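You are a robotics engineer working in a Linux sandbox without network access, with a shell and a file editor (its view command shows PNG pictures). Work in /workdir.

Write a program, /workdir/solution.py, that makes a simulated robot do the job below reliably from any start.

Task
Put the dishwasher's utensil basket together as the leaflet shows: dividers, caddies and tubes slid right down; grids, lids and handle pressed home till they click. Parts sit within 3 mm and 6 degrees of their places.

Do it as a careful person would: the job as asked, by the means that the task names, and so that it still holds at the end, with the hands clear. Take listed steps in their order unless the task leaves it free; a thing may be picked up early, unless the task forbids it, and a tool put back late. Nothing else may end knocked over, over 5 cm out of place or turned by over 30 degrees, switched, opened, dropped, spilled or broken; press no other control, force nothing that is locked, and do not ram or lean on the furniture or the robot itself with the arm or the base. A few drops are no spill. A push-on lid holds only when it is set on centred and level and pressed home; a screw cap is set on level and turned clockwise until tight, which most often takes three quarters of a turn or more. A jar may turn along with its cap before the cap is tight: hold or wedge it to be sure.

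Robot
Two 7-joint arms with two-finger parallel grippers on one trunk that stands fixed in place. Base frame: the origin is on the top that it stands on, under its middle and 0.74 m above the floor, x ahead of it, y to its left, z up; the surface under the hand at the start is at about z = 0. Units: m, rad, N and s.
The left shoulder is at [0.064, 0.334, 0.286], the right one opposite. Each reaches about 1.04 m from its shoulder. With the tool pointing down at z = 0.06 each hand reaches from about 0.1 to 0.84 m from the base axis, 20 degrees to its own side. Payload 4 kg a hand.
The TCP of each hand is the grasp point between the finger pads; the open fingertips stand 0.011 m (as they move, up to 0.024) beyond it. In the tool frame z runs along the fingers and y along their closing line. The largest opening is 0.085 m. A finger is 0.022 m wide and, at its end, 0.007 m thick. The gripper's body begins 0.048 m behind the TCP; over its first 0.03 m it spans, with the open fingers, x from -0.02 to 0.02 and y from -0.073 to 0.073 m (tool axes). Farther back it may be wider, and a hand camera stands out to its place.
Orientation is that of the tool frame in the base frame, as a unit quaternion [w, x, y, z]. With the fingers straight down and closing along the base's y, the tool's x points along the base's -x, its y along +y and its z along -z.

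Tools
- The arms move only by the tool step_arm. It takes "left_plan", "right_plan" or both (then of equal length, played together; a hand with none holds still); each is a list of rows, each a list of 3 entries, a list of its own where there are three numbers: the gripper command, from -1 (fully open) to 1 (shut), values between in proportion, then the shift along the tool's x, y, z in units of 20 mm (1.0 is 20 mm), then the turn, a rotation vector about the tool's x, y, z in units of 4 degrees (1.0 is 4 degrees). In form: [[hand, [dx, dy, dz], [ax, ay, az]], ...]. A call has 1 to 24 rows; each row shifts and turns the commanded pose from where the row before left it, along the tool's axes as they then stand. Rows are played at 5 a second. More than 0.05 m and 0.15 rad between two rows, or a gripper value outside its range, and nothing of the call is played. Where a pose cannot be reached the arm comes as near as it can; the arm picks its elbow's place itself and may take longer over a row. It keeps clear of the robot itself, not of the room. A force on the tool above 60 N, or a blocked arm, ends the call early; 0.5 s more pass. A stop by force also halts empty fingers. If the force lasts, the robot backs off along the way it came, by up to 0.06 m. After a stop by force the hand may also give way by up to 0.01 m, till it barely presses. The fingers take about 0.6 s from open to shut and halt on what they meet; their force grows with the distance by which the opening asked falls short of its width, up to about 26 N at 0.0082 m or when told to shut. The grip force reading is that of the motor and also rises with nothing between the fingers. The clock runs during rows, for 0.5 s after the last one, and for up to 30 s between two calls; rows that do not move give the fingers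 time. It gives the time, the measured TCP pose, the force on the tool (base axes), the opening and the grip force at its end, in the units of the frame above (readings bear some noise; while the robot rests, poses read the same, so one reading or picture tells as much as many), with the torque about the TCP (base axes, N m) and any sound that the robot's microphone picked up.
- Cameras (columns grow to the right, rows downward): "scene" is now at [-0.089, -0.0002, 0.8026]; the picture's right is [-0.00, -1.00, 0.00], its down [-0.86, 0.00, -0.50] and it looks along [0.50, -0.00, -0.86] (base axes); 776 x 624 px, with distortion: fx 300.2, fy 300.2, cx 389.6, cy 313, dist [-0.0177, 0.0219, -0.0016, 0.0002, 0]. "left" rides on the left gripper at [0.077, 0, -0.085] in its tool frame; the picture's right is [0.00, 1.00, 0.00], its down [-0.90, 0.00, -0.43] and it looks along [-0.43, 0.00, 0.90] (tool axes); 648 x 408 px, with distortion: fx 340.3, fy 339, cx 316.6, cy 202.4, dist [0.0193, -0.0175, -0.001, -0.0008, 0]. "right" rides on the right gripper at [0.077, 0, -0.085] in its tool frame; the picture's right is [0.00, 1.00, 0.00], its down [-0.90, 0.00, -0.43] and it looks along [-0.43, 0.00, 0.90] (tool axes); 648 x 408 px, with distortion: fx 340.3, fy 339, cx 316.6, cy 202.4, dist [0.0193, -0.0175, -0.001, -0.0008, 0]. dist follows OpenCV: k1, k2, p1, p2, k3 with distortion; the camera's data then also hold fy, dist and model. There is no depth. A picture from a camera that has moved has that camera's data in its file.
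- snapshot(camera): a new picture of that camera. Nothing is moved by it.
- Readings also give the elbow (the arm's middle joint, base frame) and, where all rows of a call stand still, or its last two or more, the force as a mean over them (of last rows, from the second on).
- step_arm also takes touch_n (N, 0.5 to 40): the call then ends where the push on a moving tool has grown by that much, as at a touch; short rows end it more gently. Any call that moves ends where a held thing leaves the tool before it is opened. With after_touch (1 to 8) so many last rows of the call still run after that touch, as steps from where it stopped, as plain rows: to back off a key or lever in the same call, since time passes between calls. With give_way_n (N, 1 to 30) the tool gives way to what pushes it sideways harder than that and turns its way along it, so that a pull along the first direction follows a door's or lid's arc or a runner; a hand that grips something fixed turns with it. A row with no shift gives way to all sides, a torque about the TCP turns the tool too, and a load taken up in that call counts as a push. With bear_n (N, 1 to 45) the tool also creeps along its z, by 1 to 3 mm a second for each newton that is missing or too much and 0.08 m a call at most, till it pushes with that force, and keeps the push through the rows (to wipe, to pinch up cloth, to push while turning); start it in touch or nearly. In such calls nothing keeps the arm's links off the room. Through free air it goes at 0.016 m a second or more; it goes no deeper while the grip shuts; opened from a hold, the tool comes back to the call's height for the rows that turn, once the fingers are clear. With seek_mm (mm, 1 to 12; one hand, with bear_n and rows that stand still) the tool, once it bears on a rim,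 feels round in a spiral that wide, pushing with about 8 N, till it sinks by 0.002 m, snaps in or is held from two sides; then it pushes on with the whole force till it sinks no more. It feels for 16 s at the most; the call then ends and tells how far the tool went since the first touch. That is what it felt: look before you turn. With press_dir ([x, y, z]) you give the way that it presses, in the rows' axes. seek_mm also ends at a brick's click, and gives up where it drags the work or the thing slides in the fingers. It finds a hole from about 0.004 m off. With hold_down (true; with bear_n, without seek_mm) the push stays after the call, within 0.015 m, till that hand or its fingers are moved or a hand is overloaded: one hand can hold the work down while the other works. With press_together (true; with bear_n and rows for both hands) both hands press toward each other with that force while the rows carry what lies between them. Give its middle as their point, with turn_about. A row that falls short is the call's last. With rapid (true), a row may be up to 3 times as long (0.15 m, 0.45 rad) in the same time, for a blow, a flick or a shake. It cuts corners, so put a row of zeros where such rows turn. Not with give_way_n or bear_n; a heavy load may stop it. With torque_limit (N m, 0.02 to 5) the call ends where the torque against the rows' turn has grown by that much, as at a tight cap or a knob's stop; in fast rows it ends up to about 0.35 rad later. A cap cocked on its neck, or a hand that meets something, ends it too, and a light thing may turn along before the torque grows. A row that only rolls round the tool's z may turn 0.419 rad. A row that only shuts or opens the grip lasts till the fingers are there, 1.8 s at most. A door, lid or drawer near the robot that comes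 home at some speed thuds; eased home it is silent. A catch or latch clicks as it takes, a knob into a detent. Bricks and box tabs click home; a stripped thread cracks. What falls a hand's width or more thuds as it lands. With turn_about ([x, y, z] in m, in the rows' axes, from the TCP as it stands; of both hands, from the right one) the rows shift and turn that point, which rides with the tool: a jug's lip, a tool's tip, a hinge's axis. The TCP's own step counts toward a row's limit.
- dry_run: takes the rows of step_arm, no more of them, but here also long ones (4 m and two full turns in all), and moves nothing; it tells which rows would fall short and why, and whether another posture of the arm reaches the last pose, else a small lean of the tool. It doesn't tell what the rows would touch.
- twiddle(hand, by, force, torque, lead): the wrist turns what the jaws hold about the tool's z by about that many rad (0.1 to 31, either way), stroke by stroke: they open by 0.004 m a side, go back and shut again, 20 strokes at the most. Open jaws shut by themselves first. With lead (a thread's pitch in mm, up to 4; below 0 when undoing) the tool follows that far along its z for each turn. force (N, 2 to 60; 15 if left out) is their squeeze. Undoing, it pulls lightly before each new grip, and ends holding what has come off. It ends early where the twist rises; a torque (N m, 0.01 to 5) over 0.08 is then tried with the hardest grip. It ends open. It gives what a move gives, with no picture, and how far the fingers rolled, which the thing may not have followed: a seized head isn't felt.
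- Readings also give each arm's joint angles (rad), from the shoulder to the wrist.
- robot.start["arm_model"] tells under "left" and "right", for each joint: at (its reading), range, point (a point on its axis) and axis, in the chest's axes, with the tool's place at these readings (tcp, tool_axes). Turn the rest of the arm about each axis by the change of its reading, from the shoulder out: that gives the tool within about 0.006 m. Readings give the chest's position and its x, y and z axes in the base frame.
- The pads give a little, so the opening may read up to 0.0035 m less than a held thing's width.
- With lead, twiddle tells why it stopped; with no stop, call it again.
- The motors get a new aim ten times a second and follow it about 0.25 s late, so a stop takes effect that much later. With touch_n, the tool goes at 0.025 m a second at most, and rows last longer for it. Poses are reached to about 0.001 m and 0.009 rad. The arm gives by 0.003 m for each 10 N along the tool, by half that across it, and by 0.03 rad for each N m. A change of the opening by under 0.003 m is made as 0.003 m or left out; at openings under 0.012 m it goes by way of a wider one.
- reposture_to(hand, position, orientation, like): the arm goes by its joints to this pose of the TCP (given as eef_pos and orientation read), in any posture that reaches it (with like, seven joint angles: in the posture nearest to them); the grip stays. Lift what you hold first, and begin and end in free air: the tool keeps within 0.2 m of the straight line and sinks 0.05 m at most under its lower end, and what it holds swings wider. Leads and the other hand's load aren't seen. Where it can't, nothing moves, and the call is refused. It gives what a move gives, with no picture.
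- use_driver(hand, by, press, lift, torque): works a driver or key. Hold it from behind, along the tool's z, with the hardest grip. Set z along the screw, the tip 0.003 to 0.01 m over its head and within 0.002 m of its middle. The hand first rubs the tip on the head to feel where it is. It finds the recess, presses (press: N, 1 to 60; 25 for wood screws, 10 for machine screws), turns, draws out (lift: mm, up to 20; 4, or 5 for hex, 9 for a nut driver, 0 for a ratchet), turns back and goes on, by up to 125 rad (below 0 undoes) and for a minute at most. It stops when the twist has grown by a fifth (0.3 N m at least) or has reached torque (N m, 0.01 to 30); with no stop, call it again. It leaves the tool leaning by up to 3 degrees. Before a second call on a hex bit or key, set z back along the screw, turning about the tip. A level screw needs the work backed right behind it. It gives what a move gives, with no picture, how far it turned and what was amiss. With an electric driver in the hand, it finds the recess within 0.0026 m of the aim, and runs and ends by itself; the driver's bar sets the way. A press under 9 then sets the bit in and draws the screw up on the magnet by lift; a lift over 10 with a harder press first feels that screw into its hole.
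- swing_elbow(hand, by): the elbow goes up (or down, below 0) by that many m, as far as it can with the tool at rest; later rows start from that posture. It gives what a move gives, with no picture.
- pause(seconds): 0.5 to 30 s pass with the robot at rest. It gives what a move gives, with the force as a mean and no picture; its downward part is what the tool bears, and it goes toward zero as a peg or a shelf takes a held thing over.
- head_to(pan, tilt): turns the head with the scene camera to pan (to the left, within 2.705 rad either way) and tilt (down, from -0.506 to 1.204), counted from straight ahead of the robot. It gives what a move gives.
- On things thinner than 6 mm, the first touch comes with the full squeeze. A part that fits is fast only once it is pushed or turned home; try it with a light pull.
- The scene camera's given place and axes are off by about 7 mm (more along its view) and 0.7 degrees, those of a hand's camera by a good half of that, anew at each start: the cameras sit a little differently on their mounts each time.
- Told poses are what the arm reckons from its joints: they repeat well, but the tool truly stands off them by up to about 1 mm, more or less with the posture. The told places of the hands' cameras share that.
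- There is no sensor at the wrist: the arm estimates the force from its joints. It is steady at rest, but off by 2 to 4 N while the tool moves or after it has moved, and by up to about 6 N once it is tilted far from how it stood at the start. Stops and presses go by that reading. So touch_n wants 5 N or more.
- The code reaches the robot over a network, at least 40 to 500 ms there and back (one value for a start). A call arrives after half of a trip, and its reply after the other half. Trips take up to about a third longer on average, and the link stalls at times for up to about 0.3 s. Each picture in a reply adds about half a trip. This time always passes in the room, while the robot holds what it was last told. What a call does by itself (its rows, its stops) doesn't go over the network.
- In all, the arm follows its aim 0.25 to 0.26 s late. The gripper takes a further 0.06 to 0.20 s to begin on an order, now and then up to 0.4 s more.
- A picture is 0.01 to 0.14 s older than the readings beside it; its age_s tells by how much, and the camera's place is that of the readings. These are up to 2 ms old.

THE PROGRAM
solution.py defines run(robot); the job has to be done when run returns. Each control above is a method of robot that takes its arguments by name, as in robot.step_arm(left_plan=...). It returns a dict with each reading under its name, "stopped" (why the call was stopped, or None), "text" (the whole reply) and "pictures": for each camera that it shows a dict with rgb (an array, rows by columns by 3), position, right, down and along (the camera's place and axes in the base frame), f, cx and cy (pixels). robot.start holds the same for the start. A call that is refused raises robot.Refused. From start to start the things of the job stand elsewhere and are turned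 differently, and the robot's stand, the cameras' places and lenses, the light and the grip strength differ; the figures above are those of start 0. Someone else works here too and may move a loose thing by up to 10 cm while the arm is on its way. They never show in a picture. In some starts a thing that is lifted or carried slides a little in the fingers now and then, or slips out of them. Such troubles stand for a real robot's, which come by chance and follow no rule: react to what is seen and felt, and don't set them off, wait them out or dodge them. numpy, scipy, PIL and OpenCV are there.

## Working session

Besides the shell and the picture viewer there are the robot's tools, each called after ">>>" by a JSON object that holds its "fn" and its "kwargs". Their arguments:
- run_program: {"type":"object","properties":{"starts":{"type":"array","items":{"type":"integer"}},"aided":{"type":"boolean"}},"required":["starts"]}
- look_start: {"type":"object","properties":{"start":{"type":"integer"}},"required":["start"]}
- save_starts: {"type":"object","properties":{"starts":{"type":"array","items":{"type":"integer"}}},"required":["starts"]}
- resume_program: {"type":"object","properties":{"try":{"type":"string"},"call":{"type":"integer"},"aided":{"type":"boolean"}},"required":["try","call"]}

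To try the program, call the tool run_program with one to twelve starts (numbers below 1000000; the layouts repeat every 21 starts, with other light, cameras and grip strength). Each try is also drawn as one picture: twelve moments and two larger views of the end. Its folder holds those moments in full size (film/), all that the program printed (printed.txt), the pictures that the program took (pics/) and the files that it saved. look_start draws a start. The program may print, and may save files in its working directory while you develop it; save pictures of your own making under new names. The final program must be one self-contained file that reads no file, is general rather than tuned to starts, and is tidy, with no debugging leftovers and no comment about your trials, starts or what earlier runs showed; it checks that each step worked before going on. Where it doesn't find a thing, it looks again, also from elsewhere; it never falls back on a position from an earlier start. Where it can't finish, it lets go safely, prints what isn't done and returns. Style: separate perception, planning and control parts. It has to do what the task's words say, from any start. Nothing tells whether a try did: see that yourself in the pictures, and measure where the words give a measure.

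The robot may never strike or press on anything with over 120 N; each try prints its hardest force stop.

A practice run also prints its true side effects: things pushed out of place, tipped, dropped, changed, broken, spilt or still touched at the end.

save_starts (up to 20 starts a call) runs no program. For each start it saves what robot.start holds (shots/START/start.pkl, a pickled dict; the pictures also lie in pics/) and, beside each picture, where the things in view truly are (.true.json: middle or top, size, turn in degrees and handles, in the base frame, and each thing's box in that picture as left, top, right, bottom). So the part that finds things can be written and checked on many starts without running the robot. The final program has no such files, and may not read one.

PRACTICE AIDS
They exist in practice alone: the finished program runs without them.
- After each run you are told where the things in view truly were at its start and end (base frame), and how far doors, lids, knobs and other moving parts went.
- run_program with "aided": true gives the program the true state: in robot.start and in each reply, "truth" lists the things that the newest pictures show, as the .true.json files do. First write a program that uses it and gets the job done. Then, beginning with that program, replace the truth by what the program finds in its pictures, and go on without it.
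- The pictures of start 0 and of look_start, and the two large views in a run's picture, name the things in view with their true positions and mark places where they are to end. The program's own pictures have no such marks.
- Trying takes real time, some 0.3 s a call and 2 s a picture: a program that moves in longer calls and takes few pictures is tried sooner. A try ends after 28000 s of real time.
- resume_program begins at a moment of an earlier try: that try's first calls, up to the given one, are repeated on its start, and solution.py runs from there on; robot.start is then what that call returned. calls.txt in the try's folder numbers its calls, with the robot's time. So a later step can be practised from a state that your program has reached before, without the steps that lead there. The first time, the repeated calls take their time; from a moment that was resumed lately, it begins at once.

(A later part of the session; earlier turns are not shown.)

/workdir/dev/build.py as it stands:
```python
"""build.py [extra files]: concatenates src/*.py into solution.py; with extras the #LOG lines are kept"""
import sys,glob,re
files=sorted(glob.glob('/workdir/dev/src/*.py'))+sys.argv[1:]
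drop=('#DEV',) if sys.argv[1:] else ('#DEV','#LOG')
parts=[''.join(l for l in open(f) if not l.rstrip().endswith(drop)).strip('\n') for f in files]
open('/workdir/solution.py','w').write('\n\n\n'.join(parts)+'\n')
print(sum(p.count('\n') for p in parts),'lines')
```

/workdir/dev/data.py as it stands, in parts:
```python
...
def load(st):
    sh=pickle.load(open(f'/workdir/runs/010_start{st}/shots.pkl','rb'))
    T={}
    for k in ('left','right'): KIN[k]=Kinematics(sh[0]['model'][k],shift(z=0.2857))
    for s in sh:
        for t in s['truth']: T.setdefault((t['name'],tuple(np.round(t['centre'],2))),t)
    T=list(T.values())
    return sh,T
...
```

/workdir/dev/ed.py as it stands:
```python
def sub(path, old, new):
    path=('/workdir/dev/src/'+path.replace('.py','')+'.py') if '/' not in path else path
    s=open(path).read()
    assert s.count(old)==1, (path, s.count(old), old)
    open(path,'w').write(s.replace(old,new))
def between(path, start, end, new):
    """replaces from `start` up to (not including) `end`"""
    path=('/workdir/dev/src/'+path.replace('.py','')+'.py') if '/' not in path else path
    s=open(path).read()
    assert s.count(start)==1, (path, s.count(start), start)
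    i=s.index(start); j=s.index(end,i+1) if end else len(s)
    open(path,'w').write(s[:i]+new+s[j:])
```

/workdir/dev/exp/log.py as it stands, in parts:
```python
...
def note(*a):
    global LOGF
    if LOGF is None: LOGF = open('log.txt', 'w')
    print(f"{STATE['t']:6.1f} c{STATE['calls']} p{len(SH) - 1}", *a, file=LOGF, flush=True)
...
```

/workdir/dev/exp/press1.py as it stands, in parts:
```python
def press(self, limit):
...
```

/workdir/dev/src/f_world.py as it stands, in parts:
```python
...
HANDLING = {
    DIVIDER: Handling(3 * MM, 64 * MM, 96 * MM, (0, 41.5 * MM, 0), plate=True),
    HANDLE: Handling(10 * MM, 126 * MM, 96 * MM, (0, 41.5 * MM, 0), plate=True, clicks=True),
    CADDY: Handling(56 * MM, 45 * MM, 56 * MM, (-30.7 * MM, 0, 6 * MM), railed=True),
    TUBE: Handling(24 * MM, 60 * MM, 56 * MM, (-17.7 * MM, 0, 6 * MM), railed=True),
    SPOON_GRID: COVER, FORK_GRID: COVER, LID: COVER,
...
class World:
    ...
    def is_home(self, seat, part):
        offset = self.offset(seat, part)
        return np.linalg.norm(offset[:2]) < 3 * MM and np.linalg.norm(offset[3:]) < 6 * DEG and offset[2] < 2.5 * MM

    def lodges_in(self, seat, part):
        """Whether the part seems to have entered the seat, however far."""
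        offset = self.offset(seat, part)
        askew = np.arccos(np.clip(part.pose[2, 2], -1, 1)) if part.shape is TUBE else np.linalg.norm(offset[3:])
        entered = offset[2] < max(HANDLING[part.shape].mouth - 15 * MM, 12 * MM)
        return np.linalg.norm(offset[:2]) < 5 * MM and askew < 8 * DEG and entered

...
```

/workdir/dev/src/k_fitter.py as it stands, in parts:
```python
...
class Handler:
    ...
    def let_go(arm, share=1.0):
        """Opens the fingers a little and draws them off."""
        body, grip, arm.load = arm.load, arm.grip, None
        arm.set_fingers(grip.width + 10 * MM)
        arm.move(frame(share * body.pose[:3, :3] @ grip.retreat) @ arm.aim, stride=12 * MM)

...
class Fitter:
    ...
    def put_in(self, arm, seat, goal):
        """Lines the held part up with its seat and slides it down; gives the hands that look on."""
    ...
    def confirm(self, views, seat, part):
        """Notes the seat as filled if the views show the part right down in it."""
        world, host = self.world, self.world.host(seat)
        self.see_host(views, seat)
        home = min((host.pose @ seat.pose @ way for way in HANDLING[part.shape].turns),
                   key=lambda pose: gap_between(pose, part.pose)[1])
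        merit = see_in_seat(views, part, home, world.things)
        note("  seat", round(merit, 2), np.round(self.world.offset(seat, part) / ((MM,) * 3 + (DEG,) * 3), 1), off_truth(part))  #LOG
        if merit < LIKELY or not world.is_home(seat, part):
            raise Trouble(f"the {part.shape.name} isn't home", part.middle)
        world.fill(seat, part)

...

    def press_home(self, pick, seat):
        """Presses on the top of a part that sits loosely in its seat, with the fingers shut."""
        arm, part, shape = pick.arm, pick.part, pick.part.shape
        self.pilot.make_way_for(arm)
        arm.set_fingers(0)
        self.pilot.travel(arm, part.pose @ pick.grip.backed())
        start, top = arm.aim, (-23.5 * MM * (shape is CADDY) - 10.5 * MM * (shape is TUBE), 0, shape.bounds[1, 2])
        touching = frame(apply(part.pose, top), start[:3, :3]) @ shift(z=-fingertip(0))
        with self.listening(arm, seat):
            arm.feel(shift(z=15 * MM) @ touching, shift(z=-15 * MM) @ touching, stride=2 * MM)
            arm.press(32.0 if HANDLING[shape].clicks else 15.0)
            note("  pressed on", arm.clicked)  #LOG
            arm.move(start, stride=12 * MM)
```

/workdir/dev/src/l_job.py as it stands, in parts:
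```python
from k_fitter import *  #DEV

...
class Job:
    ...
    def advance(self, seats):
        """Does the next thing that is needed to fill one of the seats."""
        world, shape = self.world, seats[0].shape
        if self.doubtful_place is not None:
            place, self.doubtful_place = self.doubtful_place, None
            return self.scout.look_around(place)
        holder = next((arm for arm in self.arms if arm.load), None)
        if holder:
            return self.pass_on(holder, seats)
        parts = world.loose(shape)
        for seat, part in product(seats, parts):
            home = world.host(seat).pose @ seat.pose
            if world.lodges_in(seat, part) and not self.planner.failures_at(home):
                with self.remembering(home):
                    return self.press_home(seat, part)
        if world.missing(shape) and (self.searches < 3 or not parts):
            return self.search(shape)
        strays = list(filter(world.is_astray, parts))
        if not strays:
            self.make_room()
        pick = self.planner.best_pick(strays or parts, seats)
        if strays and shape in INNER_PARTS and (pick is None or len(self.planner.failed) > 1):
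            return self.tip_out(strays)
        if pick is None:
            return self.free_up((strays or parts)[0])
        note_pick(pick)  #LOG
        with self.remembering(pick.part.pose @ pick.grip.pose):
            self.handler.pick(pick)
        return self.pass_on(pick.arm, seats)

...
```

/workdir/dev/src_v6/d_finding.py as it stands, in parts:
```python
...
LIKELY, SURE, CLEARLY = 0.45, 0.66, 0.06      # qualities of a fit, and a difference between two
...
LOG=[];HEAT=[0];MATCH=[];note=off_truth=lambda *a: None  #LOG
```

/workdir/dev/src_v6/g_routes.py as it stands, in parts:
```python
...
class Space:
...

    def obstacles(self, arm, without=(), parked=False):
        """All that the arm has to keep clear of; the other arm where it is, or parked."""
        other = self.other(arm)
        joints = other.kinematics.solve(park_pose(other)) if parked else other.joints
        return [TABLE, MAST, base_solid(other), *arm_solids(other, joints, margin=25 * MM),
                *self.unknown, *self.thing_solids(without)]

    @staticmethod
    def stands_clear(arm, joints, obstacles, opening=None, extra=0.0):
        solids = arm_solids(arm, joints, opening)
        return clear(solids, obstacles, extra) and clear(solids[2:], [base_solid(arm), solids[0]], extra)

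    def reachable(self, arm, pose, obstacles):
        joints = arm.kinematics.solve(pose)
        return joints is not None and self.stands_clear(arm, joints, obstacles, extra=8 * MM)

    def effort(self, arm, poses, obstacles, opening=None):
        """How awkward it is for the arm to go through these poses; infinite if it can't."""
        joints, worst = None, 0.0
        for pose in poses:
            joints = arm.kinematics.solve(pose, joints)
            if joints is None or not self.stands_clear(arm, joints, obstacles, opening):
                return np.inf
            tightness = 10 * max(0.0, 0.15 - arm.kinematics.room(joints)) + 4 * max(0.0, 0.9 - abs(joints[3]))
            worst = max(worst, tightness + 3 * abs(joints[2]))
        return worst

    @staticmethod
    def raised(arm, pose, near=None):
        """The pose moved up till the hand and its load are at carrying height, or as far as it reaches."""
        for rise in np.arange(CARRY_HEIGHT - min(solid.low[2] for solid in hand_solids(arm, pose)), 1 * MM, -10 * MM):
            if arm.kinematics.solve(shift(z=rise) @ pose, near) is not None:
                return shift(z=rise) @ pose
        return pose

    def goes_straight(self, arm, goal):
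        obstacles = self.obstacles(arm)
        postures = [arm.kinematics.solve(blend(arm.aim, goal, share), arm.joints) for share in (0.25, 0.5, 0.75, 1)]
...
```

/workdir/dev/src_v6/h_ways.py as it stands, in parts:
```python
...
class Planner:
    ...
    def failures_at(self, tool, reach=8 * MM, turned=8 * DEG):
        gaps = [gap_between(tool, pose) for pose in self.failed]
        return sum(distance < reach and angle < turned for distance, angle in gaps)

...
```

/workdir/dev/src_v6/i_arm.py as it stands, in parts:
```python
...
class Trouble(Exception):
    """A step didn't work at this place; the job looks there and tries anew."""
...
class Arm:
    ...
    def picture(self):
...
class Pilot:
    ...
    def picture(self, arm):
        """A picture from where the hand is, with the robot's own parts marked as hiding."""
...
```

View /workdir/runs/029_start31/film.png

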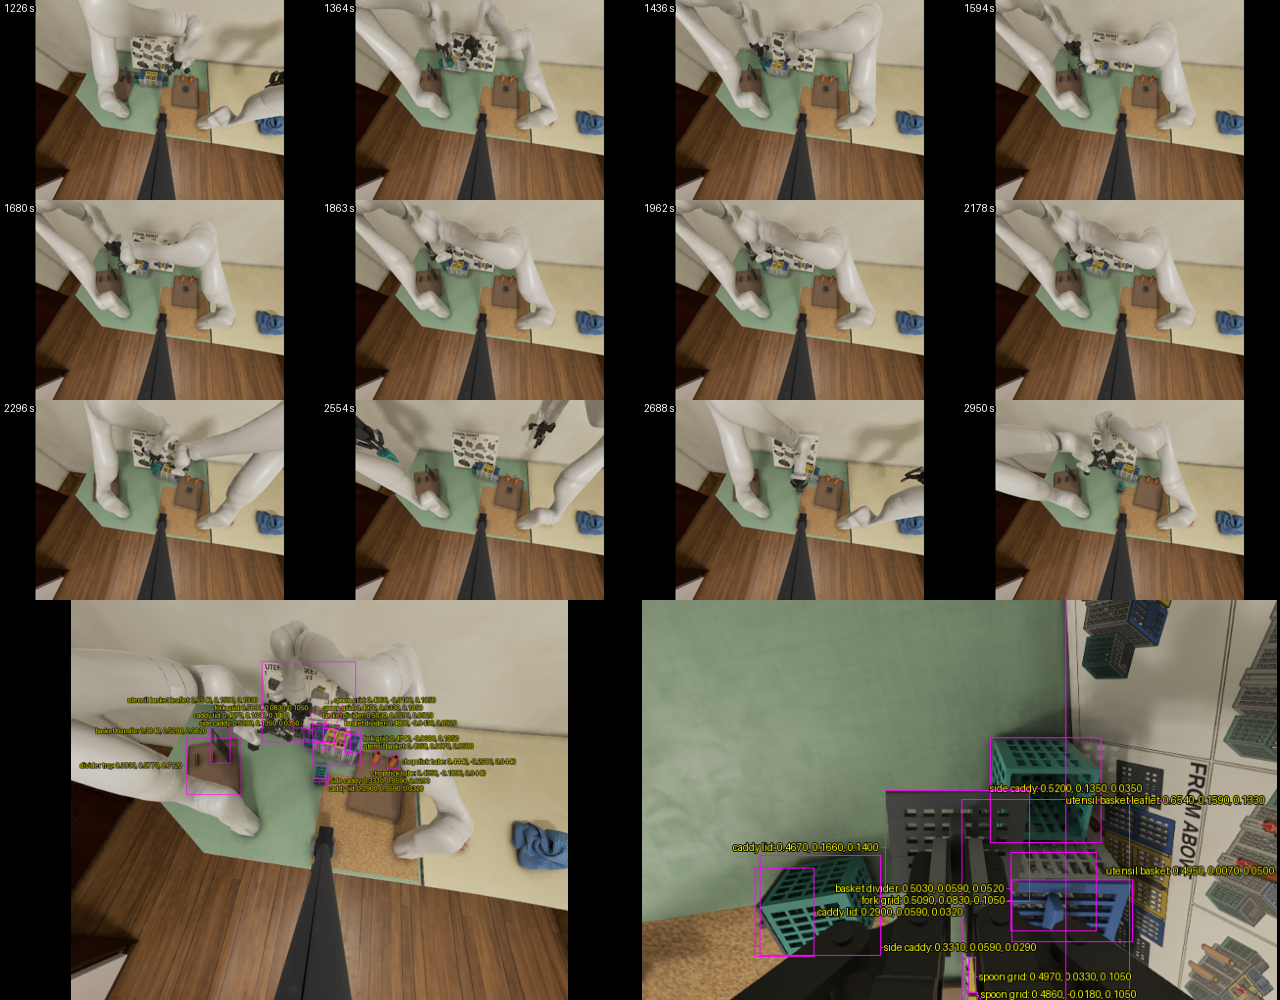

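```bash
cd /workdir/dev; python3 - <<'E'
from ed import *
between('k_fitter','    @staticmethod\n    @contextmanager\n    def listening','    def press_home(self, pick, seat):','''    @staticmethod
    @contextmanager
    def listening(arm, seat):
        """Takes a click that is heard meanwhile as the seat's."""
        arm.clicked = False
        try:
            yield
        finally:
            seat.clicked |= arm.clicked and HANDLING[seat.shape].clicks

    def mount(self, arm, placing):
        part, seat, clicks = arm.load, placing.seat, HANDLING[arm.load.shape].clicks
        with self.listening(arm, seat):
            cameras = self.put_in(arm, seat, placing.goal)
            if clicks:
                arm.press(32.0)
                note("  pressed", arm.clicked)  #LOG
            self.handler.let_go(arm, share=1.15)
        if clicks and not seat.clicked:
            raise Trouble(f"the {part.shape.name} didn't click", part.middle)
        self.confirm([self.pilot.picture(each) for each in cameras], seat, part)

''')
sub('k_fitter','''"""Notes the seat as filled if the views show the part right down in it."""''','''"""Notes the seat as filled if the part has clicked or the views show it right down."""''')
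sub('k_fitter','''        if merit < LIKELY or not world.is_home(seat, part):''','''        if not (seat.clicked or merit > LIKELY and world.is_home(seat, part)):''')
E
cat src/g_routes.py; sed -n 285,348p src/d_finding.py
```

```text
from f_world import *  #DEV


# ======================================================================
# Planning: keeping clear
# ======================================================================

CARRY_HEIGHT = 0.135


class Solid:
    """Boxes at a pose, and the room to leave around them."""

    def __init__(self, pose, boxes, margin=0.0):
        self.pose, self.boxes, self.margin = pose, np.reshape(boxes, (-1, 2, 3)), margin
        middles = apply(pose, self.boxes.mean(1))
        halves = (self.boxes[:, 1] - self.boxes[:, 0]) / 2 @ np.abs(pose[:3, :3]).T
        self.low, self.high = (middles - halves).min(0), (middles + halves).max(0)

    def gap(self, other):
        return separation(self.pose, self.boxes, other.pose, other.boxes)

    def meets(self, other, extra=0.0):
        margin = self.margin + other.margin + extra
        return max((self.low - other.high).max(), (other.low - self.high).max()) < margin and self.gap(other) < margin


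def clear(solids, obstacles, extra=0.0):
    return not any(solid.meets(obstacle, extra) for solid in solids for obstacle in obstacles)


TABLE = Solid(np.eye(4), block(2000, 2000, (-50, 0)), 1 * MM)
MAST = Solid(np.eye(4), block((-130, 70), 45, (0, 850)), 8 * MM)
UNSURVEYED = [Solid(np.eye(4), block(2000, 2000, (0, 170))), Solid(np.eye(4), block((630, 2000), 2000, (0, 270)))]


def hand_solids(arm, tool, opening=None):
    """The hand and what it holds; with an opening given, the empty hand."""
    solids = [Solid(tool, hand_boxes(arm.opening if opening is None else opening))]
    if arm.load and opening is None:
        solids.append(Solid(tool @ arm.held, arm.load.shape.bounds))
    return solids


def arm_solids(arm, joints, opening=None, margin=0.0):
    solids = [Solid(*link) for link in arm.kinematics.links(joints)]
    solids += hand_solids(arm, arm.kinematics.forward(joints)[0], opening)
    for solid in solids:
        solid.margin = margin
    return solids


def base_solid(arm):
    return Solid(frame(arm.kinematics.shoulder * (1, 1, 0)), block(46, 46, (0, 335)), 10 * MM)


def park_pose(arm):
    side = np.sign(arm.kinematics.shoulder[1])
    return shift(0.27, 0.6 * side, 0.41 if arm.load else 0.31) @ turn(z=-side * 130 * DEG) @ DOWN


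def look_pose(arm, target, azimuth, elevation, distance):
    """The tool's pose that has its camera look at the target from this direction, past the fingers."""
    eye = target + distance * rotation((0, 0, azimuth)) @ rotation((0, -elevation, 0))[:, 0]
    return frame(eye) @ turn(z=azimuth + np.pi) @ turn(y=elevation - 70 * DEG) @ DOWN @ frame(-arm.camera[:3, 3])


def swing_legs(kinematics, start, end):
    """A swing cut into legs in which the tool keeps near the straight line."""
    places = np.array([kinematics.forward(joints)[0][:3, 3] for joints in np.linspace(start, end, 9)])
    straying = np.linalg.norm(places - np.linspace(places[0], places[-1], 9), axis=1).max()
    if straying < 0.18 and places[:, 2].min() > places[[0, -1], 2].min() - 0.04:
        return [end]
    return swing_legs(kinematics, start, (start + end) / 2) + swing_legs(kinematics, (start + end) / 2, end)


class Space:
    """Where the arms can be and go."""

    def __init__(self, world, arms):
        self.world, self.arms = world, arms
        self.unknown = UNSURVEYED
        self.random = np.random.default_rng(0)

    def other(self, arm):
        return next(other for other in self.arms if other is not arm)

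    def thing_solids(self, without=()):
        held = [arm.load for arm in self.arms]
        solids = [Solid(body.pose, body.shape.hull, 2.5 * MM) for body in self.world.things
                  if body not in without and body not in held]
        for leaflet in self.world.loose(LEAFLET):
            behind = frame(leaflet.pose[:3, 3]) @ turn(z=heading(leaflet.pose))
            solids += [Solid(leaflet.pose, block((0, 60), 210, (0, 297)), 6 * MM),
                       Solid(behind, block((190, 900), 2000, (0, 2000)))]
        return solids

    def obstacles(self, arm, without=(), parked=False):
        """All that the arm has to keep clear of; the other arm where it is, or parked."""
        other = self.other(arm)
        joints = other.kinematics.solve(park_pose(other)) if parked else other.joints
        return [TABLE, MAST, base_solid(other), *arm_solids(other, joints, margin=25 * MM),
                *self.unknown, *self.thing_solids(without)]

    @staticmethod
    def stands_clear(arm, joints, obstacles, opening=None, extra=0.0):
        solids = arm_solids(arm, joints, opening)
        return clear(solids, obstacles, extra) and clear(solids[2:], [base_solid(arm), solids[0]], extra)

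    def reachable(self, arm, pose, obstacles):
        joints = arm.kinematics.solve(pose)
        return joints is not None and self.stands_clear(arm, joints, obstacles, extra=8 * MM)

    def effort(self, arm, poses, obstacles, opening=None):
        """How awkward it is for the arm to go through these poses; infinite if it can't."""
        joints, worst = None, 0.0
        for pose in poses:
            joints = arm.kinematics.solve(pose, joints)
            if joints is None or not self.stands_clear(arm, joints, obstacles, opening):
                return np.inf
            tightness = 10 * max(0.0, 0.15 - arm.kinematics.room(joints)) + 4 * max(0.0, 0.9 - abs(joints[3]))
            worst = max(worst, tightness + 3 * abs(joints[2]))
        return worst

    @staticmethod
    def raised(arm, pose, near=None):
        """The pose moved up till the hand and its load are at carrying height, or as far as it reaches."""
        for rise in np.arange(CARRY_HEIGHT - min(solid.low[2] for solid in hand_solids(arm, pose)), 1 * MM, -10 * MM):
            if arm.kinematics.solve(shift(z=rise) @ pose, near) is not None:
                return shift(z=rise) @ pose
        return pose

    def goes_straight(self, arm, goal):
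        obstacles = self.obstacles(arm)
        postures = [arm.kinematics.solve(blend(arm.aim, goal, share), arm.joints) for share in (0.25, 0.5, 0.75, 1)]
        return all(joints is not None and self.stands_clear(arm, joints, obstacles) for joints in postures)

    def route(self, arm, goal):
        """Postures to swing through, the last of them at the goal; None if no way is found."""
        start, end = arm.joints, arm.kinematics.solve(goal)
        obstacles = [copy(obstacle) for obstacle in self.obstacles(arm)]
        for solid, obstacle in product(arm_solids(arm, start), obstacles):
            if solid.meets(obstacle):
                obstacle.margin = solid.gap(obstacle)

        def is_free(joints):
            way_gone = min(np.abs(joints - start).max(), np.abs(joints - end).max())
            return self.stands_clear(arm, joints, obstacles, extra=min(40 * MM * way_gone - 2 * MM, 10 * MM))

        def joins(first, second):
            count = 2 + int(np.abs(second - first).max() / 0.04)
            return all(map(is_free, self.random.permutation(np.linspace(first, second, count))))

        if end is None or not is_free(end):
            return None
        path = [start, end] if joins(start, end) else self.detour(arm, start, end, is_free, joins)
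        return path and [leg for ends in zip(path, path[1:]) for leg in swing_legs(arm.kinematics, *ends)]

    def detour(self, arm, start, end, is_free, joins, count=300):
        """Grows paths from both ends through postures near the direct swing, till they meet."""
        noise = self.random.normal(0, (0.5, 0.3, 0.15, 0.4, 0.3, 0.4, 0.5), (count, 7))
        shares = self.random.uniform(0, 1, (count, 1))
        trees = [[start]], [[end]]
        for via in start + shares * (end - start) + noise * np.linspace(0.2, 1.6, count)[:, None]:
            if arm.kinematics.room(via) < 0.04 or not is_free(via):
                continue
            nearest = [[tree[0], *sorted(tree[1:], key=lambda path: np.abs(path[-1] - via).max())[:2]] for tree in trees]
            paths = [next(([*path, via] for path in tried if joins(path[-1], via)), None) for tried in nearest]
            if all(paths):
                return paths[0] + paths[1][-2::-1]
            for tree, path in zip(trees, paths):
                tree += [path] if path else []
        return None

    def viewpoint(self, arm, target, azimuth, elevation, distance):
        """A pose from which the arm's camera sees the target from about this direction, or None."""
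        obstacles = self.obstacles(arm)
        changes = sorted(product((0, 15, -15, 30, -30, 45, -45), (0, 10, -10, 20)), key=lambda change: np.hypot(*change))
        poses = (look_pose(arm, target, azimuth + aside * DEG, elevation + higher * DEG, distance) for aside, higher in changes)
        return next((pose for pose in poses if self.reachable(arm, pose, obstacles)), None)

    def watch_poses(self, arm, points, lowest):
        """Poses from which this arm's camera sees the points while the other hand works down to `lowest`."""
        worker = self.other(arm)
        blockers = [*self.thing_solids(), Solid(worker.pose, hand_boxes(worker.opening))]
        closing, options = np.arctan2(*worker.pose[1::-1, 1]), []
        for turned, elevation, distance in product(np.radians(range(0, 360, 15)), (32, 42), (0.3, 0.37)):
            pose = look_pose(arm, points.mean(0), closing + turned, elevation * DEG, distance)
            eye = (pose @ arm.camera)[:3, 3]
            hidden = np.any([hidden_by(solid.boxes, apply(inverse(solid.pose), eye),
                                       apply(inverse(solid.pose), points), 1 * MM) for solid in blockers], axis=0)
            own_side = unit(eye - points.mean(0)) @ unit(arm.kinematics.shoulder - worker.kinematics.shoulder)
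            cost = hidden.mean() + 0.4 * np.sin(turned) ** 2 - 0.15 * own_side + elevation / 200 + distance
            if hidden.mean() < 0.7:
                options.append((cost, pose))
        obstacles = self.obstacles(arm)
        for share in (0.5, 1):
            joints = worker.kinematics.solve(blend(worker.pose, lowest, share), worker.joints)
            obstacles += [] if joints is None else arm_solids(worker, joints, margin=25 * MM)
        return (pose for _, pose in sorted(options, key=lambda option: option[0]) if self.reachable(arm, pose, obstacles))

    def openness(self, spots, others):
        """How good these places on the table are to work at: with room around them, and before the robot."""
        room = np.min([box_distance(apply(inverse(solid.pose), spots + UP * height), solid.boxes)
                       for solid in (*others, MAST, *map(base_solid, self.arms)) for height in (8 * MM, 40 * MM)], axis=0)
        return np.minimum(room, 0.1) - 0.25 * np.linalg.norm(spots - (0.28, 0.04, 0), axis=1)

    def open_spots(self, without):
        spots, others = lattice_of(0.03, 0.15, 0.3, 0) + (0.3, 0, 0), self.thing_solids(without)
        if self.world.basket not in without:
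            others.append(Solid(self.world.basket.pose, block(165, (-80, 50), (0, 100))))
        return spots[np.argsort(-self.openness(spots, others))[:4]]
        trial = Body(part.shape, pose)
        merit = fit_alone(views, trial, rest, in_hand_spread(part), CALIBRATED, (3, 3, 2), tool)
        return merit + agreement(views, trial, rest, True)[0] - doubt, merit, trial.pose

    def searched(pose, angles, step, span):
        trial = Body(part.shape, pose)
        poses = [spun(trial, tool[:3, 1] * angle * DEG) for angle in angles]
        shifts = lattice_of(step, span, 0, span) @ tool[:3, :3].T
        scores = sum(search(views, trial, poses, shifts, step, rest, main_only) for main_only in (True, False))
        best_pose, best_shift = np.unravel_index(scores.argmax(), scores.shape)
        return frame(shifts[best_shift]) @ poses[best_pose]

    def fitted_near(pose):
        return fitted(searched(pose, range(-16, 17, 2), 1.5 * MM, 13.5 * MM))

    results = [fitted(tool @ held, doubt=0), fitted_near(tool @ held)]
    if max(merit for _, merit, _ in results) < LIKELY + 0.1:
        results += [fitted_near(searched(tool @ held, range(first, first + 45, 5), 4 * MM, 48 * MM))
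                    for first in range(-90, 90, 45)]
    _, merit, part.pose = max(results, key=lambda result: result[0])
    return merit


def see_in_seat(views, part, home, others):
    """Finds how the part stands in its seat, where it may not be right down; tells the quality."""
    results, rest = [], [other for other in others if other is not part]
    for height in np.arange(0, 10, 3) * MM:
        trial = Body(part.shape, shift(z=height) @ home)
        merit = fit_alone(views, trial, rest, (1 * MM, 1 * MM, 1.5 * MM) + (0.02,) * 3, REGISTERED)
        results.append((merit + agreement(views, trial, rest, True)[0], merit, trial.pose))
    _, merit, part.pose = max(results, key=lambda result: result[0])
    return merit


def between_pads(body, held, before):
    """A pose in the tool frame with only what flat pads allow: a slide along them and a turn about their line."""
    motion = held @ inverse(before)
    return held if body.shape is TUBE else frame(motion[:3, 3] * (1, 0, 1)) @ turn(y=rotation_vector(motion)[1]) @ before


def in_hand_spread(part):
    return 3 * MM, 0.6 * MM, 3 * MM, 0.005, 0.05, 0.05 if part.shape is TUBE else 0.007


# ======================================================================
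# Perception: parts that have fallen and lie anyhow
# ======================================================================

ADRIFT = (6 * MM,) * 3 + (0.15,) * 3


def skin_of(shape, count=120):
    """Points spread evenly over the shape's convex hull, from its middle, and their normals."""
    hull = ConvexHull(shape.outline - shape.middle)
    first, second, third = hull.points[hull.simplices].transpose(1, 0, 2)
    areas = np.cumsum(np.linalg.norm(np.cross(second - first, third - first), axis=1))
    ticks = np.arange(count) + 0.5
    facet = np.searchsorted(areas, ticks * areas[-1] / count)
    out, across = np.sqrt(ticks * 0.7549 % 1)[:, None], (ticks * 0.5698 % 1)[:, None]
    points = first[facet] + out * (second - first)[facet] + out * across * (third - second)[facet]
    return points.astype(np.float32), hull.equations[facet, :3].astype(np.float32)


def evidence(view, shape, known):
```

```bash
cd /workdir/dev; python3 - <<'E'
from ed import *
sub('l_job','''            if world.lodges_in(seat, part) and not self.planner.failures_at(home):''','''            if world.lodges_in(seat, part) and (seat.clicked or not self.planner.failures_at(home)):''')
E
echo "dict(seed=7, prob=dict(default=0, divider=0.9), until='spoon grid', when=(3,9), to=('in','rim','rim','way'))" > cfg.txt; python3 build.py exp/log.py exp/inject.py
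```

```text
2989 lines
```

>>> {"fn": "run_program", "kwargs": {"starts": [1,4,6,9,13,17], "aided": true}}

```text
start 1: the program ran to its end; ended at 643 s after 265 calls; force stops 0; side effects: none; picture: runs/030_start1/film.png
truly, at the start (base frame, m): utensil basket middle [0.448, 0.058, 0.05], turned -92.0 degrees; basket divider middle [0.4, 0.475, 0.052], turned -90.0 degrees; side caddy middle [0.277, 0.484, 0.039], turned -168.0 degrees; chopstick tube middle [0.456, -0.19, 0.044], turned -180.0 degrees; basket divider middle [0.4, 0.4, 0.052], turned -90.0 degrees; side caddy middle [0.246, 0.329, 0.039], turned 176.0 degrees; chopstick tube middle [0.456, -0.27, 0.044], turned -180.0 degrees; caddy lid middle [0.36, -0.23, 0.017], turned -90.0 degrees; fork grid middle [0.245, -0.152, 0.017], turned -90.0 degrees; spoon grid middle [0.148, -0.248, 0.013], turned 175.0 degrees; caddy lid middle [0.36, -0.308, 0.017], turned -90.0 degrees; fork grid middle [0.245, -0.308, 0.017], turned -90.0 degrees; spoon grid middle [0.37, -0.152, 0.017], turned -90.0 degrees; basket handle middle [0.4, 0.324, 0.082], turned -90.0 degrees; utensil basket leaflet middle [0.626, 0.105, 0.133], turned -87.0 degrees; grid tray middle [0.34, -0.23, 0.006], turned -90.0 degrees
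truly, at the end (base frame, m): utensil basket middle [0.449, 0.06, 0.05], turned -92.0 degrees; basket divider middle [0.45, 0.008, 0.052], turned -92.0 degrees; side caddy middle [0.277, 0.484, 0.039], turned -168.0 degrees; chopstick tube middle [0.456, -0.19, 0.044], turned -180.0 degrees; basket divider middle [0.455, 0.112, 0.052], turned 88.0 degrees; side caddy middle [0.246, 0.329, 0.039], turned 176.0 degrees; chopstick tube middle [0.456, -0.27, 0.044], turned -180.0 degrees; caddy lid middle [0.36, -0.23, 0.017], turned -90.0 degrees; fork grid middle [0.245, -0.152, 0.017], turned -90.0 degrees; spoon grid middle [0.148, -0.248, 0.013], turned 175.0 degrees; caddy lid middle [0.36, -0.308, 0.017], turned -90.0 degrees; fork grid middle [0.245, -0.308, 0.017], turned -90.0 degrees; spoon grid middle [0.37, -0.152, 0.017], turned -90.0 degrees; basket handle middle [0.4, 0.324, 0.082], turned -90.0 degrees; checked napkin middle [0.13, -0.569, 0.017], its own corners [[0.077, -0.566, 0.025], [0.139, -0.657, 0.003], [0.106, -0.611, 0.032], [0.07, -0.458, 0.003]], 19% lying open; divider tray middle [0.34, 0.4, 0.012], turned -90.0 degrees
Not done: spoon grid, spoon grid, fork grid, fork grid, caddy, caddy, caddy lid, caddy lid, tube, tube, handle

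start 4: the program ran to its end; ended at 639 s after 276 calls; force stops 0; side effects: none; picture: runs/030_start4/film.png
truly, at the start (base frame, m): utensil basket middle [0.428, 0.142, 0.05], turned -89.0 degrees; basket divider middle [0.402, 0.513, 0.052], turned -86.0 degrees; side caddy middle [0.29, 0.507, 0.039], turned 127.0 degrees; chopstick tube middle [0.456, -0.14, 0.044], turned -180.0 degrees; basket divider middle [0.407, 0.438, 0.052], turned -86.0 degrees; side caddy middle [0.325, 0.359, 0.039], turned -80.0 degrees; chopstick tube middle [0.456, -0.22, 0.044], turned -180.0 degrees; caddy lid middle [0.36, -0.18, 0.017], turned -90.0 degrees; fork grid middle [0.177, -0.102, 0.017], turned -74.0 degrees; spoon grid middle [0.245, -0.18, 0.017], turned -90.0 degrees; caddy lid middle [0.36, -0.258, 0.017], turned -90.0 degrees; fork grid middle [0.245, -0.258, 0.017], turned -90.0 degrees; spoon grid middle [0.37, -0.102, 0.017], turned -90.0 degrees; basket handle middle [0.413, 0.362, 0.082], turned -86.0 degrees; utensil basket leaflet middle [0.64, 0.239, 0.133], turned -90.0 degrees; grid tray middle [0.34, -0.18, 0.006], turned -90.0 degrees
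truly, at the end (base frame, m): utensil basket middle [0.326, 0.14, 0.05], turned -90.0 degrees; basket divider middle [0.331, 0.088, 0.052], turned -90.0 degrees; side caddy middle [0.29, 0.507, 0.039], turned 127.0 degrees; chopstick tube middle [0.456, -0.14, 0.044], turned -180.0 degrees; basket divider middle [0.33, 0.192, 0.052], turned 90.0 degrees; side caddy middle [0.325, 0.359, 0.039], turned -80.0 degrees; chopstick tube middle [0.456, -0.22, 0.044], turned -180.0 degrees; caddy lid middle [0.36, -0.18, 0.017], turned -90.0 degrees; fork grid middle [0.177, -0.102, 0.017], turned -74.0 degrees; spoon grid middle [0.245, -0.18, 0.017], turned -90.0 degrees; caddy lid middle [0.36, -0.258, 0.017], turned -90.0 degrees; fork grid middle [0.245, -0.258, 0.017], turned -90.0 degrees; spoon grid middle [0.37, -0.102, 0.017], turned -90.0 degrees; basket handle middle [0.413, 0.362, 0.082], turned -86.0 degrees; checked napkin middle [0.13, -0.519, 0.017], its own corners [[0.077, -0.516, 0.025], [0.139, -0.607, 0.003], [0.106, -0.561, 0.032], [0.07, -0.408, 0.003]], 19% lying open; divider tray middle [0.348, 0.434, 0.012], turned -86.0 degrees
Not done: spoon grid, spoon grid, fork grid, fork grid, caddy, caddy, caddy lid, caddy lid, tube, tube, handle

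start 6: the program ran to its end; ended at 1347 s after 492 calls; force stops 0; side effects: none; picture: runs/030_start6/film.png
truly, at the start (base frame, m): utensil basket middle [0.457, 0.126, 0.05], turned -88.0 degrees; basket divider middle [0.417, 0.51, 0.052], turned -95.0 degrees; side caddy middle [0.268, 0.503, 0.039], turned -5.0 degrees; chopstick tube middle [0.456, -0.14, 0.044], turned -180.0 degrees; basket divider middle [0.411, 0.436, 0.052], turned -95.0 degrees; side caddy middle [0.225, 0.387, 0.039], turned 71.0 degrees; chopstick tube middle [0.456, -0.22, 0.044], turned -180.0 degrees; caddy lid middle [0.36, -0.18, 0.017], turned -90.0 degrees; fork grid middle [0.245, -0.102, 0.017], turned -90.0 degrees; spoon grid middle [0.245, -0.18, 0.017], turned -90.0 degrees; caddy lid middle [0.36, -0.258, 0.017], turned -90.0 degrees; fork grid middle [0.245, -0.258, 0.017], turned -90.0 degrees; spoon grid middle [0.37, -0.102, 0.017], turned -90.0 degrees; basket handle middle [0.405, 0.36, 0.082], turned -95.0 degrees; grid tray middle [0.34, -0.18, 0.006], turned -90.0 degrees; utensil basket leaflet middle [0.64, 0.135, 0.133], turned -90.0 degrees
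truly, at the end (base frame, m): utensil basket middle [0.457, 0.127, 0.05], turned -88.0 degrees; basket divider middle [0.478, -0.026, 0.009], turned -90.0 degrees; side caddy middle [0.268, 0.504, 0.039], turned -5.0 degrees; chopstick tube middle [0.456, -0.14, 0.044], turned 180.0 degrees; basket divider middle [0.463, 0.075, 0.052], turned -88.0 degrees; side caddy middle [0.225, 0.387, 0.039], turned 71.0 degrees; chopstick tube middle [0.456, -0.22, 0.044], turned 180.0 degrees; caddy lid middle [0.36, -0.18, 0.017], turned -90.0 degrees; fork grid middle [0.245, -0.102, 0.017], turned -90.0 degrees; spoon grid middle [0.245, -0.18, 0.017], turned -90.0 degrees; caddy lid middle [0.36, -0.258, 0.017], turned -90.0 degrees; fork grid middle [0.245, -0.258, 0.017], turned -90.0 degrees; spoon grid middle [0.37, -0.102, 0.017], turned -90.0 degrees; basket handle middle [0.405, 0.36, 0.082], turned -95.0 degrees; checked napkin middle [0.13, -0.519, 0.017], its own corners [[0.077, -0.516, 0.025], [0.139, -0.607, 0.003], [0.106, -0.561, 0.032], [0.07, -0.408, 0.003]], 19% lying open; divider tray middle [0.352, 0.442, 0.012], turned -95.0 degrees
Not done: spoon grid, spoon grid, fork grid, fork grid, caddy, caddy, tube, tube, handle

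start 9: the program ran to its end; ended at 1499 s after 609 calls; force stops 0; side effects: none; picture: runs/030_start9/film.png
truly, at the start (base frame, m): utensil basket middle [0.438, 0.193, 0.05], turned 87.0 degrees; basket divider middle [0.4, 0.525, 0.052], turned -90.0 degrees; side caddy middle [0.291, 0.517, 0.039], turned -23.0 degrees; chopstick tube middle [0.456, -0.14, 0.044], turned -180.0 degrees; basket divider middle [0.4, 0.45, 0.052], turned -90.0 degrees; side caddy middle [0.301, 0.417, 0.039], turned 130.0 degrees; chopstick tube middle [0.456, -0.22, 0.044], turned -180.0 degrees; caddy lid middle [0.36, -0.18, 0.017], turned -90.0 degrees; fork grid middle [0.245, -0.102, 0.017], turned -90.0 degrees; spoon grid middle [0.245, -0.18, 0.017], turned -90.0 degrees; caddy lid middle [0.36, -0.258, 0.017], turned -90.0 degrees; fork grid middle [0.245, -0.258, 0.017], turned -90.0 degrees; spoon grid middle [0.37, -0.102, 0.017], turned -90.0 degrees; basket handle middle [0.4, 0.374, 0.082], turned -90.0 degrees; utensil basket leaflet middle [0.625, 0.153, 0.133], turned -87.0 degrees; grid tray middle [0.34, -0.18, 0.006], turned -90.0 degrees
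truly, at the end (base frame, m): utensil basket middle [0.429, 0.157, 0.05], turned 85.0 degrees; basket divider middle [0.421, 0.106, 0.052], turned 85.0 degrees; side caddy middle [0.291, 0.518, 0.039], turned -23.0 degrees; chopstick tube middle [0.456, -0.14, 0.044], turned -180.0 degrees; basket divider middle [0.43, 0.209, 0.052], turned -95.0 degrees; side caddy middle [0.301, 0.418, 0.039], turned 130.0 degrees; chopstick tube middle [0.456, -0.22, 0.044], turned -180.0 degrees; caddy lid middle [0.36, -0.18, 0.017], turned -90.0 degrees; fork grid middle [0.235, -0.094, 0.017], turned -75.0 degrees; spoon grid middle [0.245, -0.18, 0.017], turned -90.0 degrees; caddy lid middle [0.36, -0.258, 0.017], turned -90.0 degrees; fork grid middle [0.245, -0.258, 0.017], turned -90.0 degrees; spoon grid middle [0.37, -0.103, 0.017], turned -89.0 degrees; basket handle middle [0.4, 0.376, 0.082], turned -90.0 degrees; checked napkin middle [0.13, -0.519, 0.017], its own corners [[0.077, -0.516, 0.025], [0.139, -0.607, 0.003], [0.106, -0.561, 0.032], [0.07, -0.408, 0.003]], 19% lying open; divider tray middle [0.34, 0.45, 0.012], turned -90.0 degrees
Not done: spoon grid, spoon grid, fork grid, fork grid, caddy, caddy, caddy lid, caddy lid, tube, tube, handle

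start 13: the program ran to its end; ended at 589 s after 235 calls; force stops 0; side effects: none; picture: runs/030_start13/film.png
truly, at the start (base frame, m): utensil basket middle [0.431, 0.157, 0.05], turned -85.0 degrees; basket divider middle [0.413, 0.509, 0.052], turned -90.0 degrees; side caddy middle [0.182, 0.612, 0.035], turned 161.0 degrees; chopstick tube middle [0.457, -0.177, 0.044], turned 178.0 degrees; basket divider middle [0.414, 0.434, 0.052], turned -90.0 degrees; side caddy middle [0.229, 0.351, 0.039], turned 24.0 degrees; chopstick tube middle [0.454, -0.257, 0.044], turned 178.0 degrees; caddy lid middle [0.36, -0.214, 0.017], turned -92.0 degrees; fork grid middle [0.247, -0.132, 0.017], turned -92.0 degrees; spoon grid middle [0.178, -0.215, 0.017], turned 82.0 degrees; caddy lid middle [0.357, -0.292, 0.017], turned -92.0 degrees; fork grid middle [0.242, -0.288, 0.017], turned -92.0 degrees; spoon grid middle [0.372, -0.136, 0.017], turned -92.0 degrees; basket handle middle [0.414, 0.358, 0.082], turned -90.0 degrees; grid tray middle [0.34, -0.213, 0.006], turned -92.0 degrees; utensil basket leaflet middle [0.638, 0.158, 0.133], turned -88.0 degrees
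truly, at the end (base frame, m): utensil basket middle [0.433, 0.142, 0.05], turned -85.0 degrees; basket divider middle [0.433, 0.194, 0.052], turned 95.0 degrees; side caddy middle [0.182, 0.612, 0.035], turned 161.0 degrees; chopstick tube middle [0.457, -0.177, 0.044], turned 178.0 degrees; basket divider middle [0.441, 0.09, 0.052], turned -85.0 degrees; side caddy middle [0.229, 0.351, 0.039], turned 24.0 degrees; chopstick tube middle [0.454, -0.257, 0.044], turned 178.0 degrees; caddy lid middle [0.36, -0.214, 0.017], turned -92.0 degrees; fork grid middle [0.247, -0.132, 0.017], turned -92.0 degrees; spoon grid middle [0.178, -0.215, 0.017], turned 82.0 degrees; caddy lid middle [0.357, -0.292, 0.017], turned -92.0 degrees; fork grid middle [0.242, -0.288, 0.017], turned -92.0 degrees; spoon grid middle [0.372, -0.136, 0.017], turned -92.0 degrees; basket handle middle [0.414, 0.358, 0.082], turned -90.0 degrees; checked napkin middle [0.13, -0.519, 0.017], its own corners [[0.077, -0.516, 0.025], [0.139, -0.607, 0.003], [0.106, -0.561, 0.032], [0.07, -0.408, 0.003]], 19% lying open; divider tray middle [0.354, 0.434, 0.012], turned -90.0 degrees
Not done: spoon grid, spoon grid, fork grid, fork grid, caddy, caddy, caddy lid, caddy lid, tube, tube, handle

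start 17: the program ran to its end; ended at 651 s after 275 calls; force stops 0; side effects: none; picture: runs/030_start17/film.png
truly, at the start (base frame, m): utensil basket middle [0.433, 0.177, 0.05], turned -75.0 degrees; basket divider middle [0.404, 0.518, 0.052], turned -91.0 degrees; side caddy middle [0.29, 0.512, 0.039], turned 118.0 degrees; chopstick tube middle [0.457, -0.158, 0.044], turned 179.0 degrees; basket divider middle [0.404, 0.443, 0.052], turned -91.0 degrees; side caddy middle [0.222, 0.371, 0.039], turned 83.0 degrees; chopstick tube middle [0.456, -0.238, 0.044], turned 179.0 degrees; caddy lid middle [0.361, -0.197, 0.017], turned -91.0 degrees; fork grid middle [0.247, -0.117, 0.017], turned -91.0 degrees; spoon grid middle [0.246, -0.194, 0.017], turned -91.0 degrees; caddy lid middle [0.36, -0.275, 0.017], turned -91.0 degrees; fork grid middle [0.245, -0.272, 0.017], turned -91.0 degrees; spoon grid middle [0.372, -0.119, 0.017], turned -91.0 degrees; basket handle middle [0.403, 0.367, 0.082], turned -91.0 degrees; utensil basket leaflet middle [0.631, 0.136, 0.133], turned -89.0 degrees; grid tray middle [0.341, -0.196, 0.006], turned -91.0 degrees
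truly, at the end (base frame, m): utensil basket middle [0.341, 0.132, 0.05], turned -74.0 degrees; basket divider middle [0.359, 0.083, 0.052], turned -74.0 degrees; side caddy middle [0.29, 0.512, 0.039], turned 118.0 degrees; chopstick tube middle [0.457, -0.158, 0.044], turned 179.0 degrees; basket divider middle [0.33, 0.183, 0.052], turned 106.0 degrees; side caddy middle [0.221, 0.371, 0.039], turned 83.0 degrees; chopstick tube middle [0.456, -0.238, 0.044], turned 179.0 degrees; caddy lid middle [0.361, -0.197, 0.017], turned -91.0 degrees; fork grid middle [0.247, -0.117, 0.017], turned -91.0 degrees; spoon grid middle [0.246, -0.194, 0.017], turned -91.0 degrees; caddy lid middle [0.36, -0.275, 0.017], turned -91.0 degrees; fork grid middle [0.245, -0.272, 0.017], turned -91.0 degrees; spoon grid middle [0.372, -0.119, 0.017], turned -91.0 degrees; basket handle middle [0.403, 0.366, 0.082], turned -91.0 degrees; checked napkin middle [0.13, -0.519, 0.017], its own corners [[0.077, -0.516, 0.025], [0.139, -0.607, 0.003], [0.106, -0.561, 0.032], [0.07, -0.408, 0.003]], 19% lying open; divider tray middle [0.344, 0.443, 0.012], turned -91.0 degrees
Not done: spoon grid, spoon grid, fork grid, fork grid, caddy, caddy, caddy lid, caddy lid, tube, tube, handle
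```

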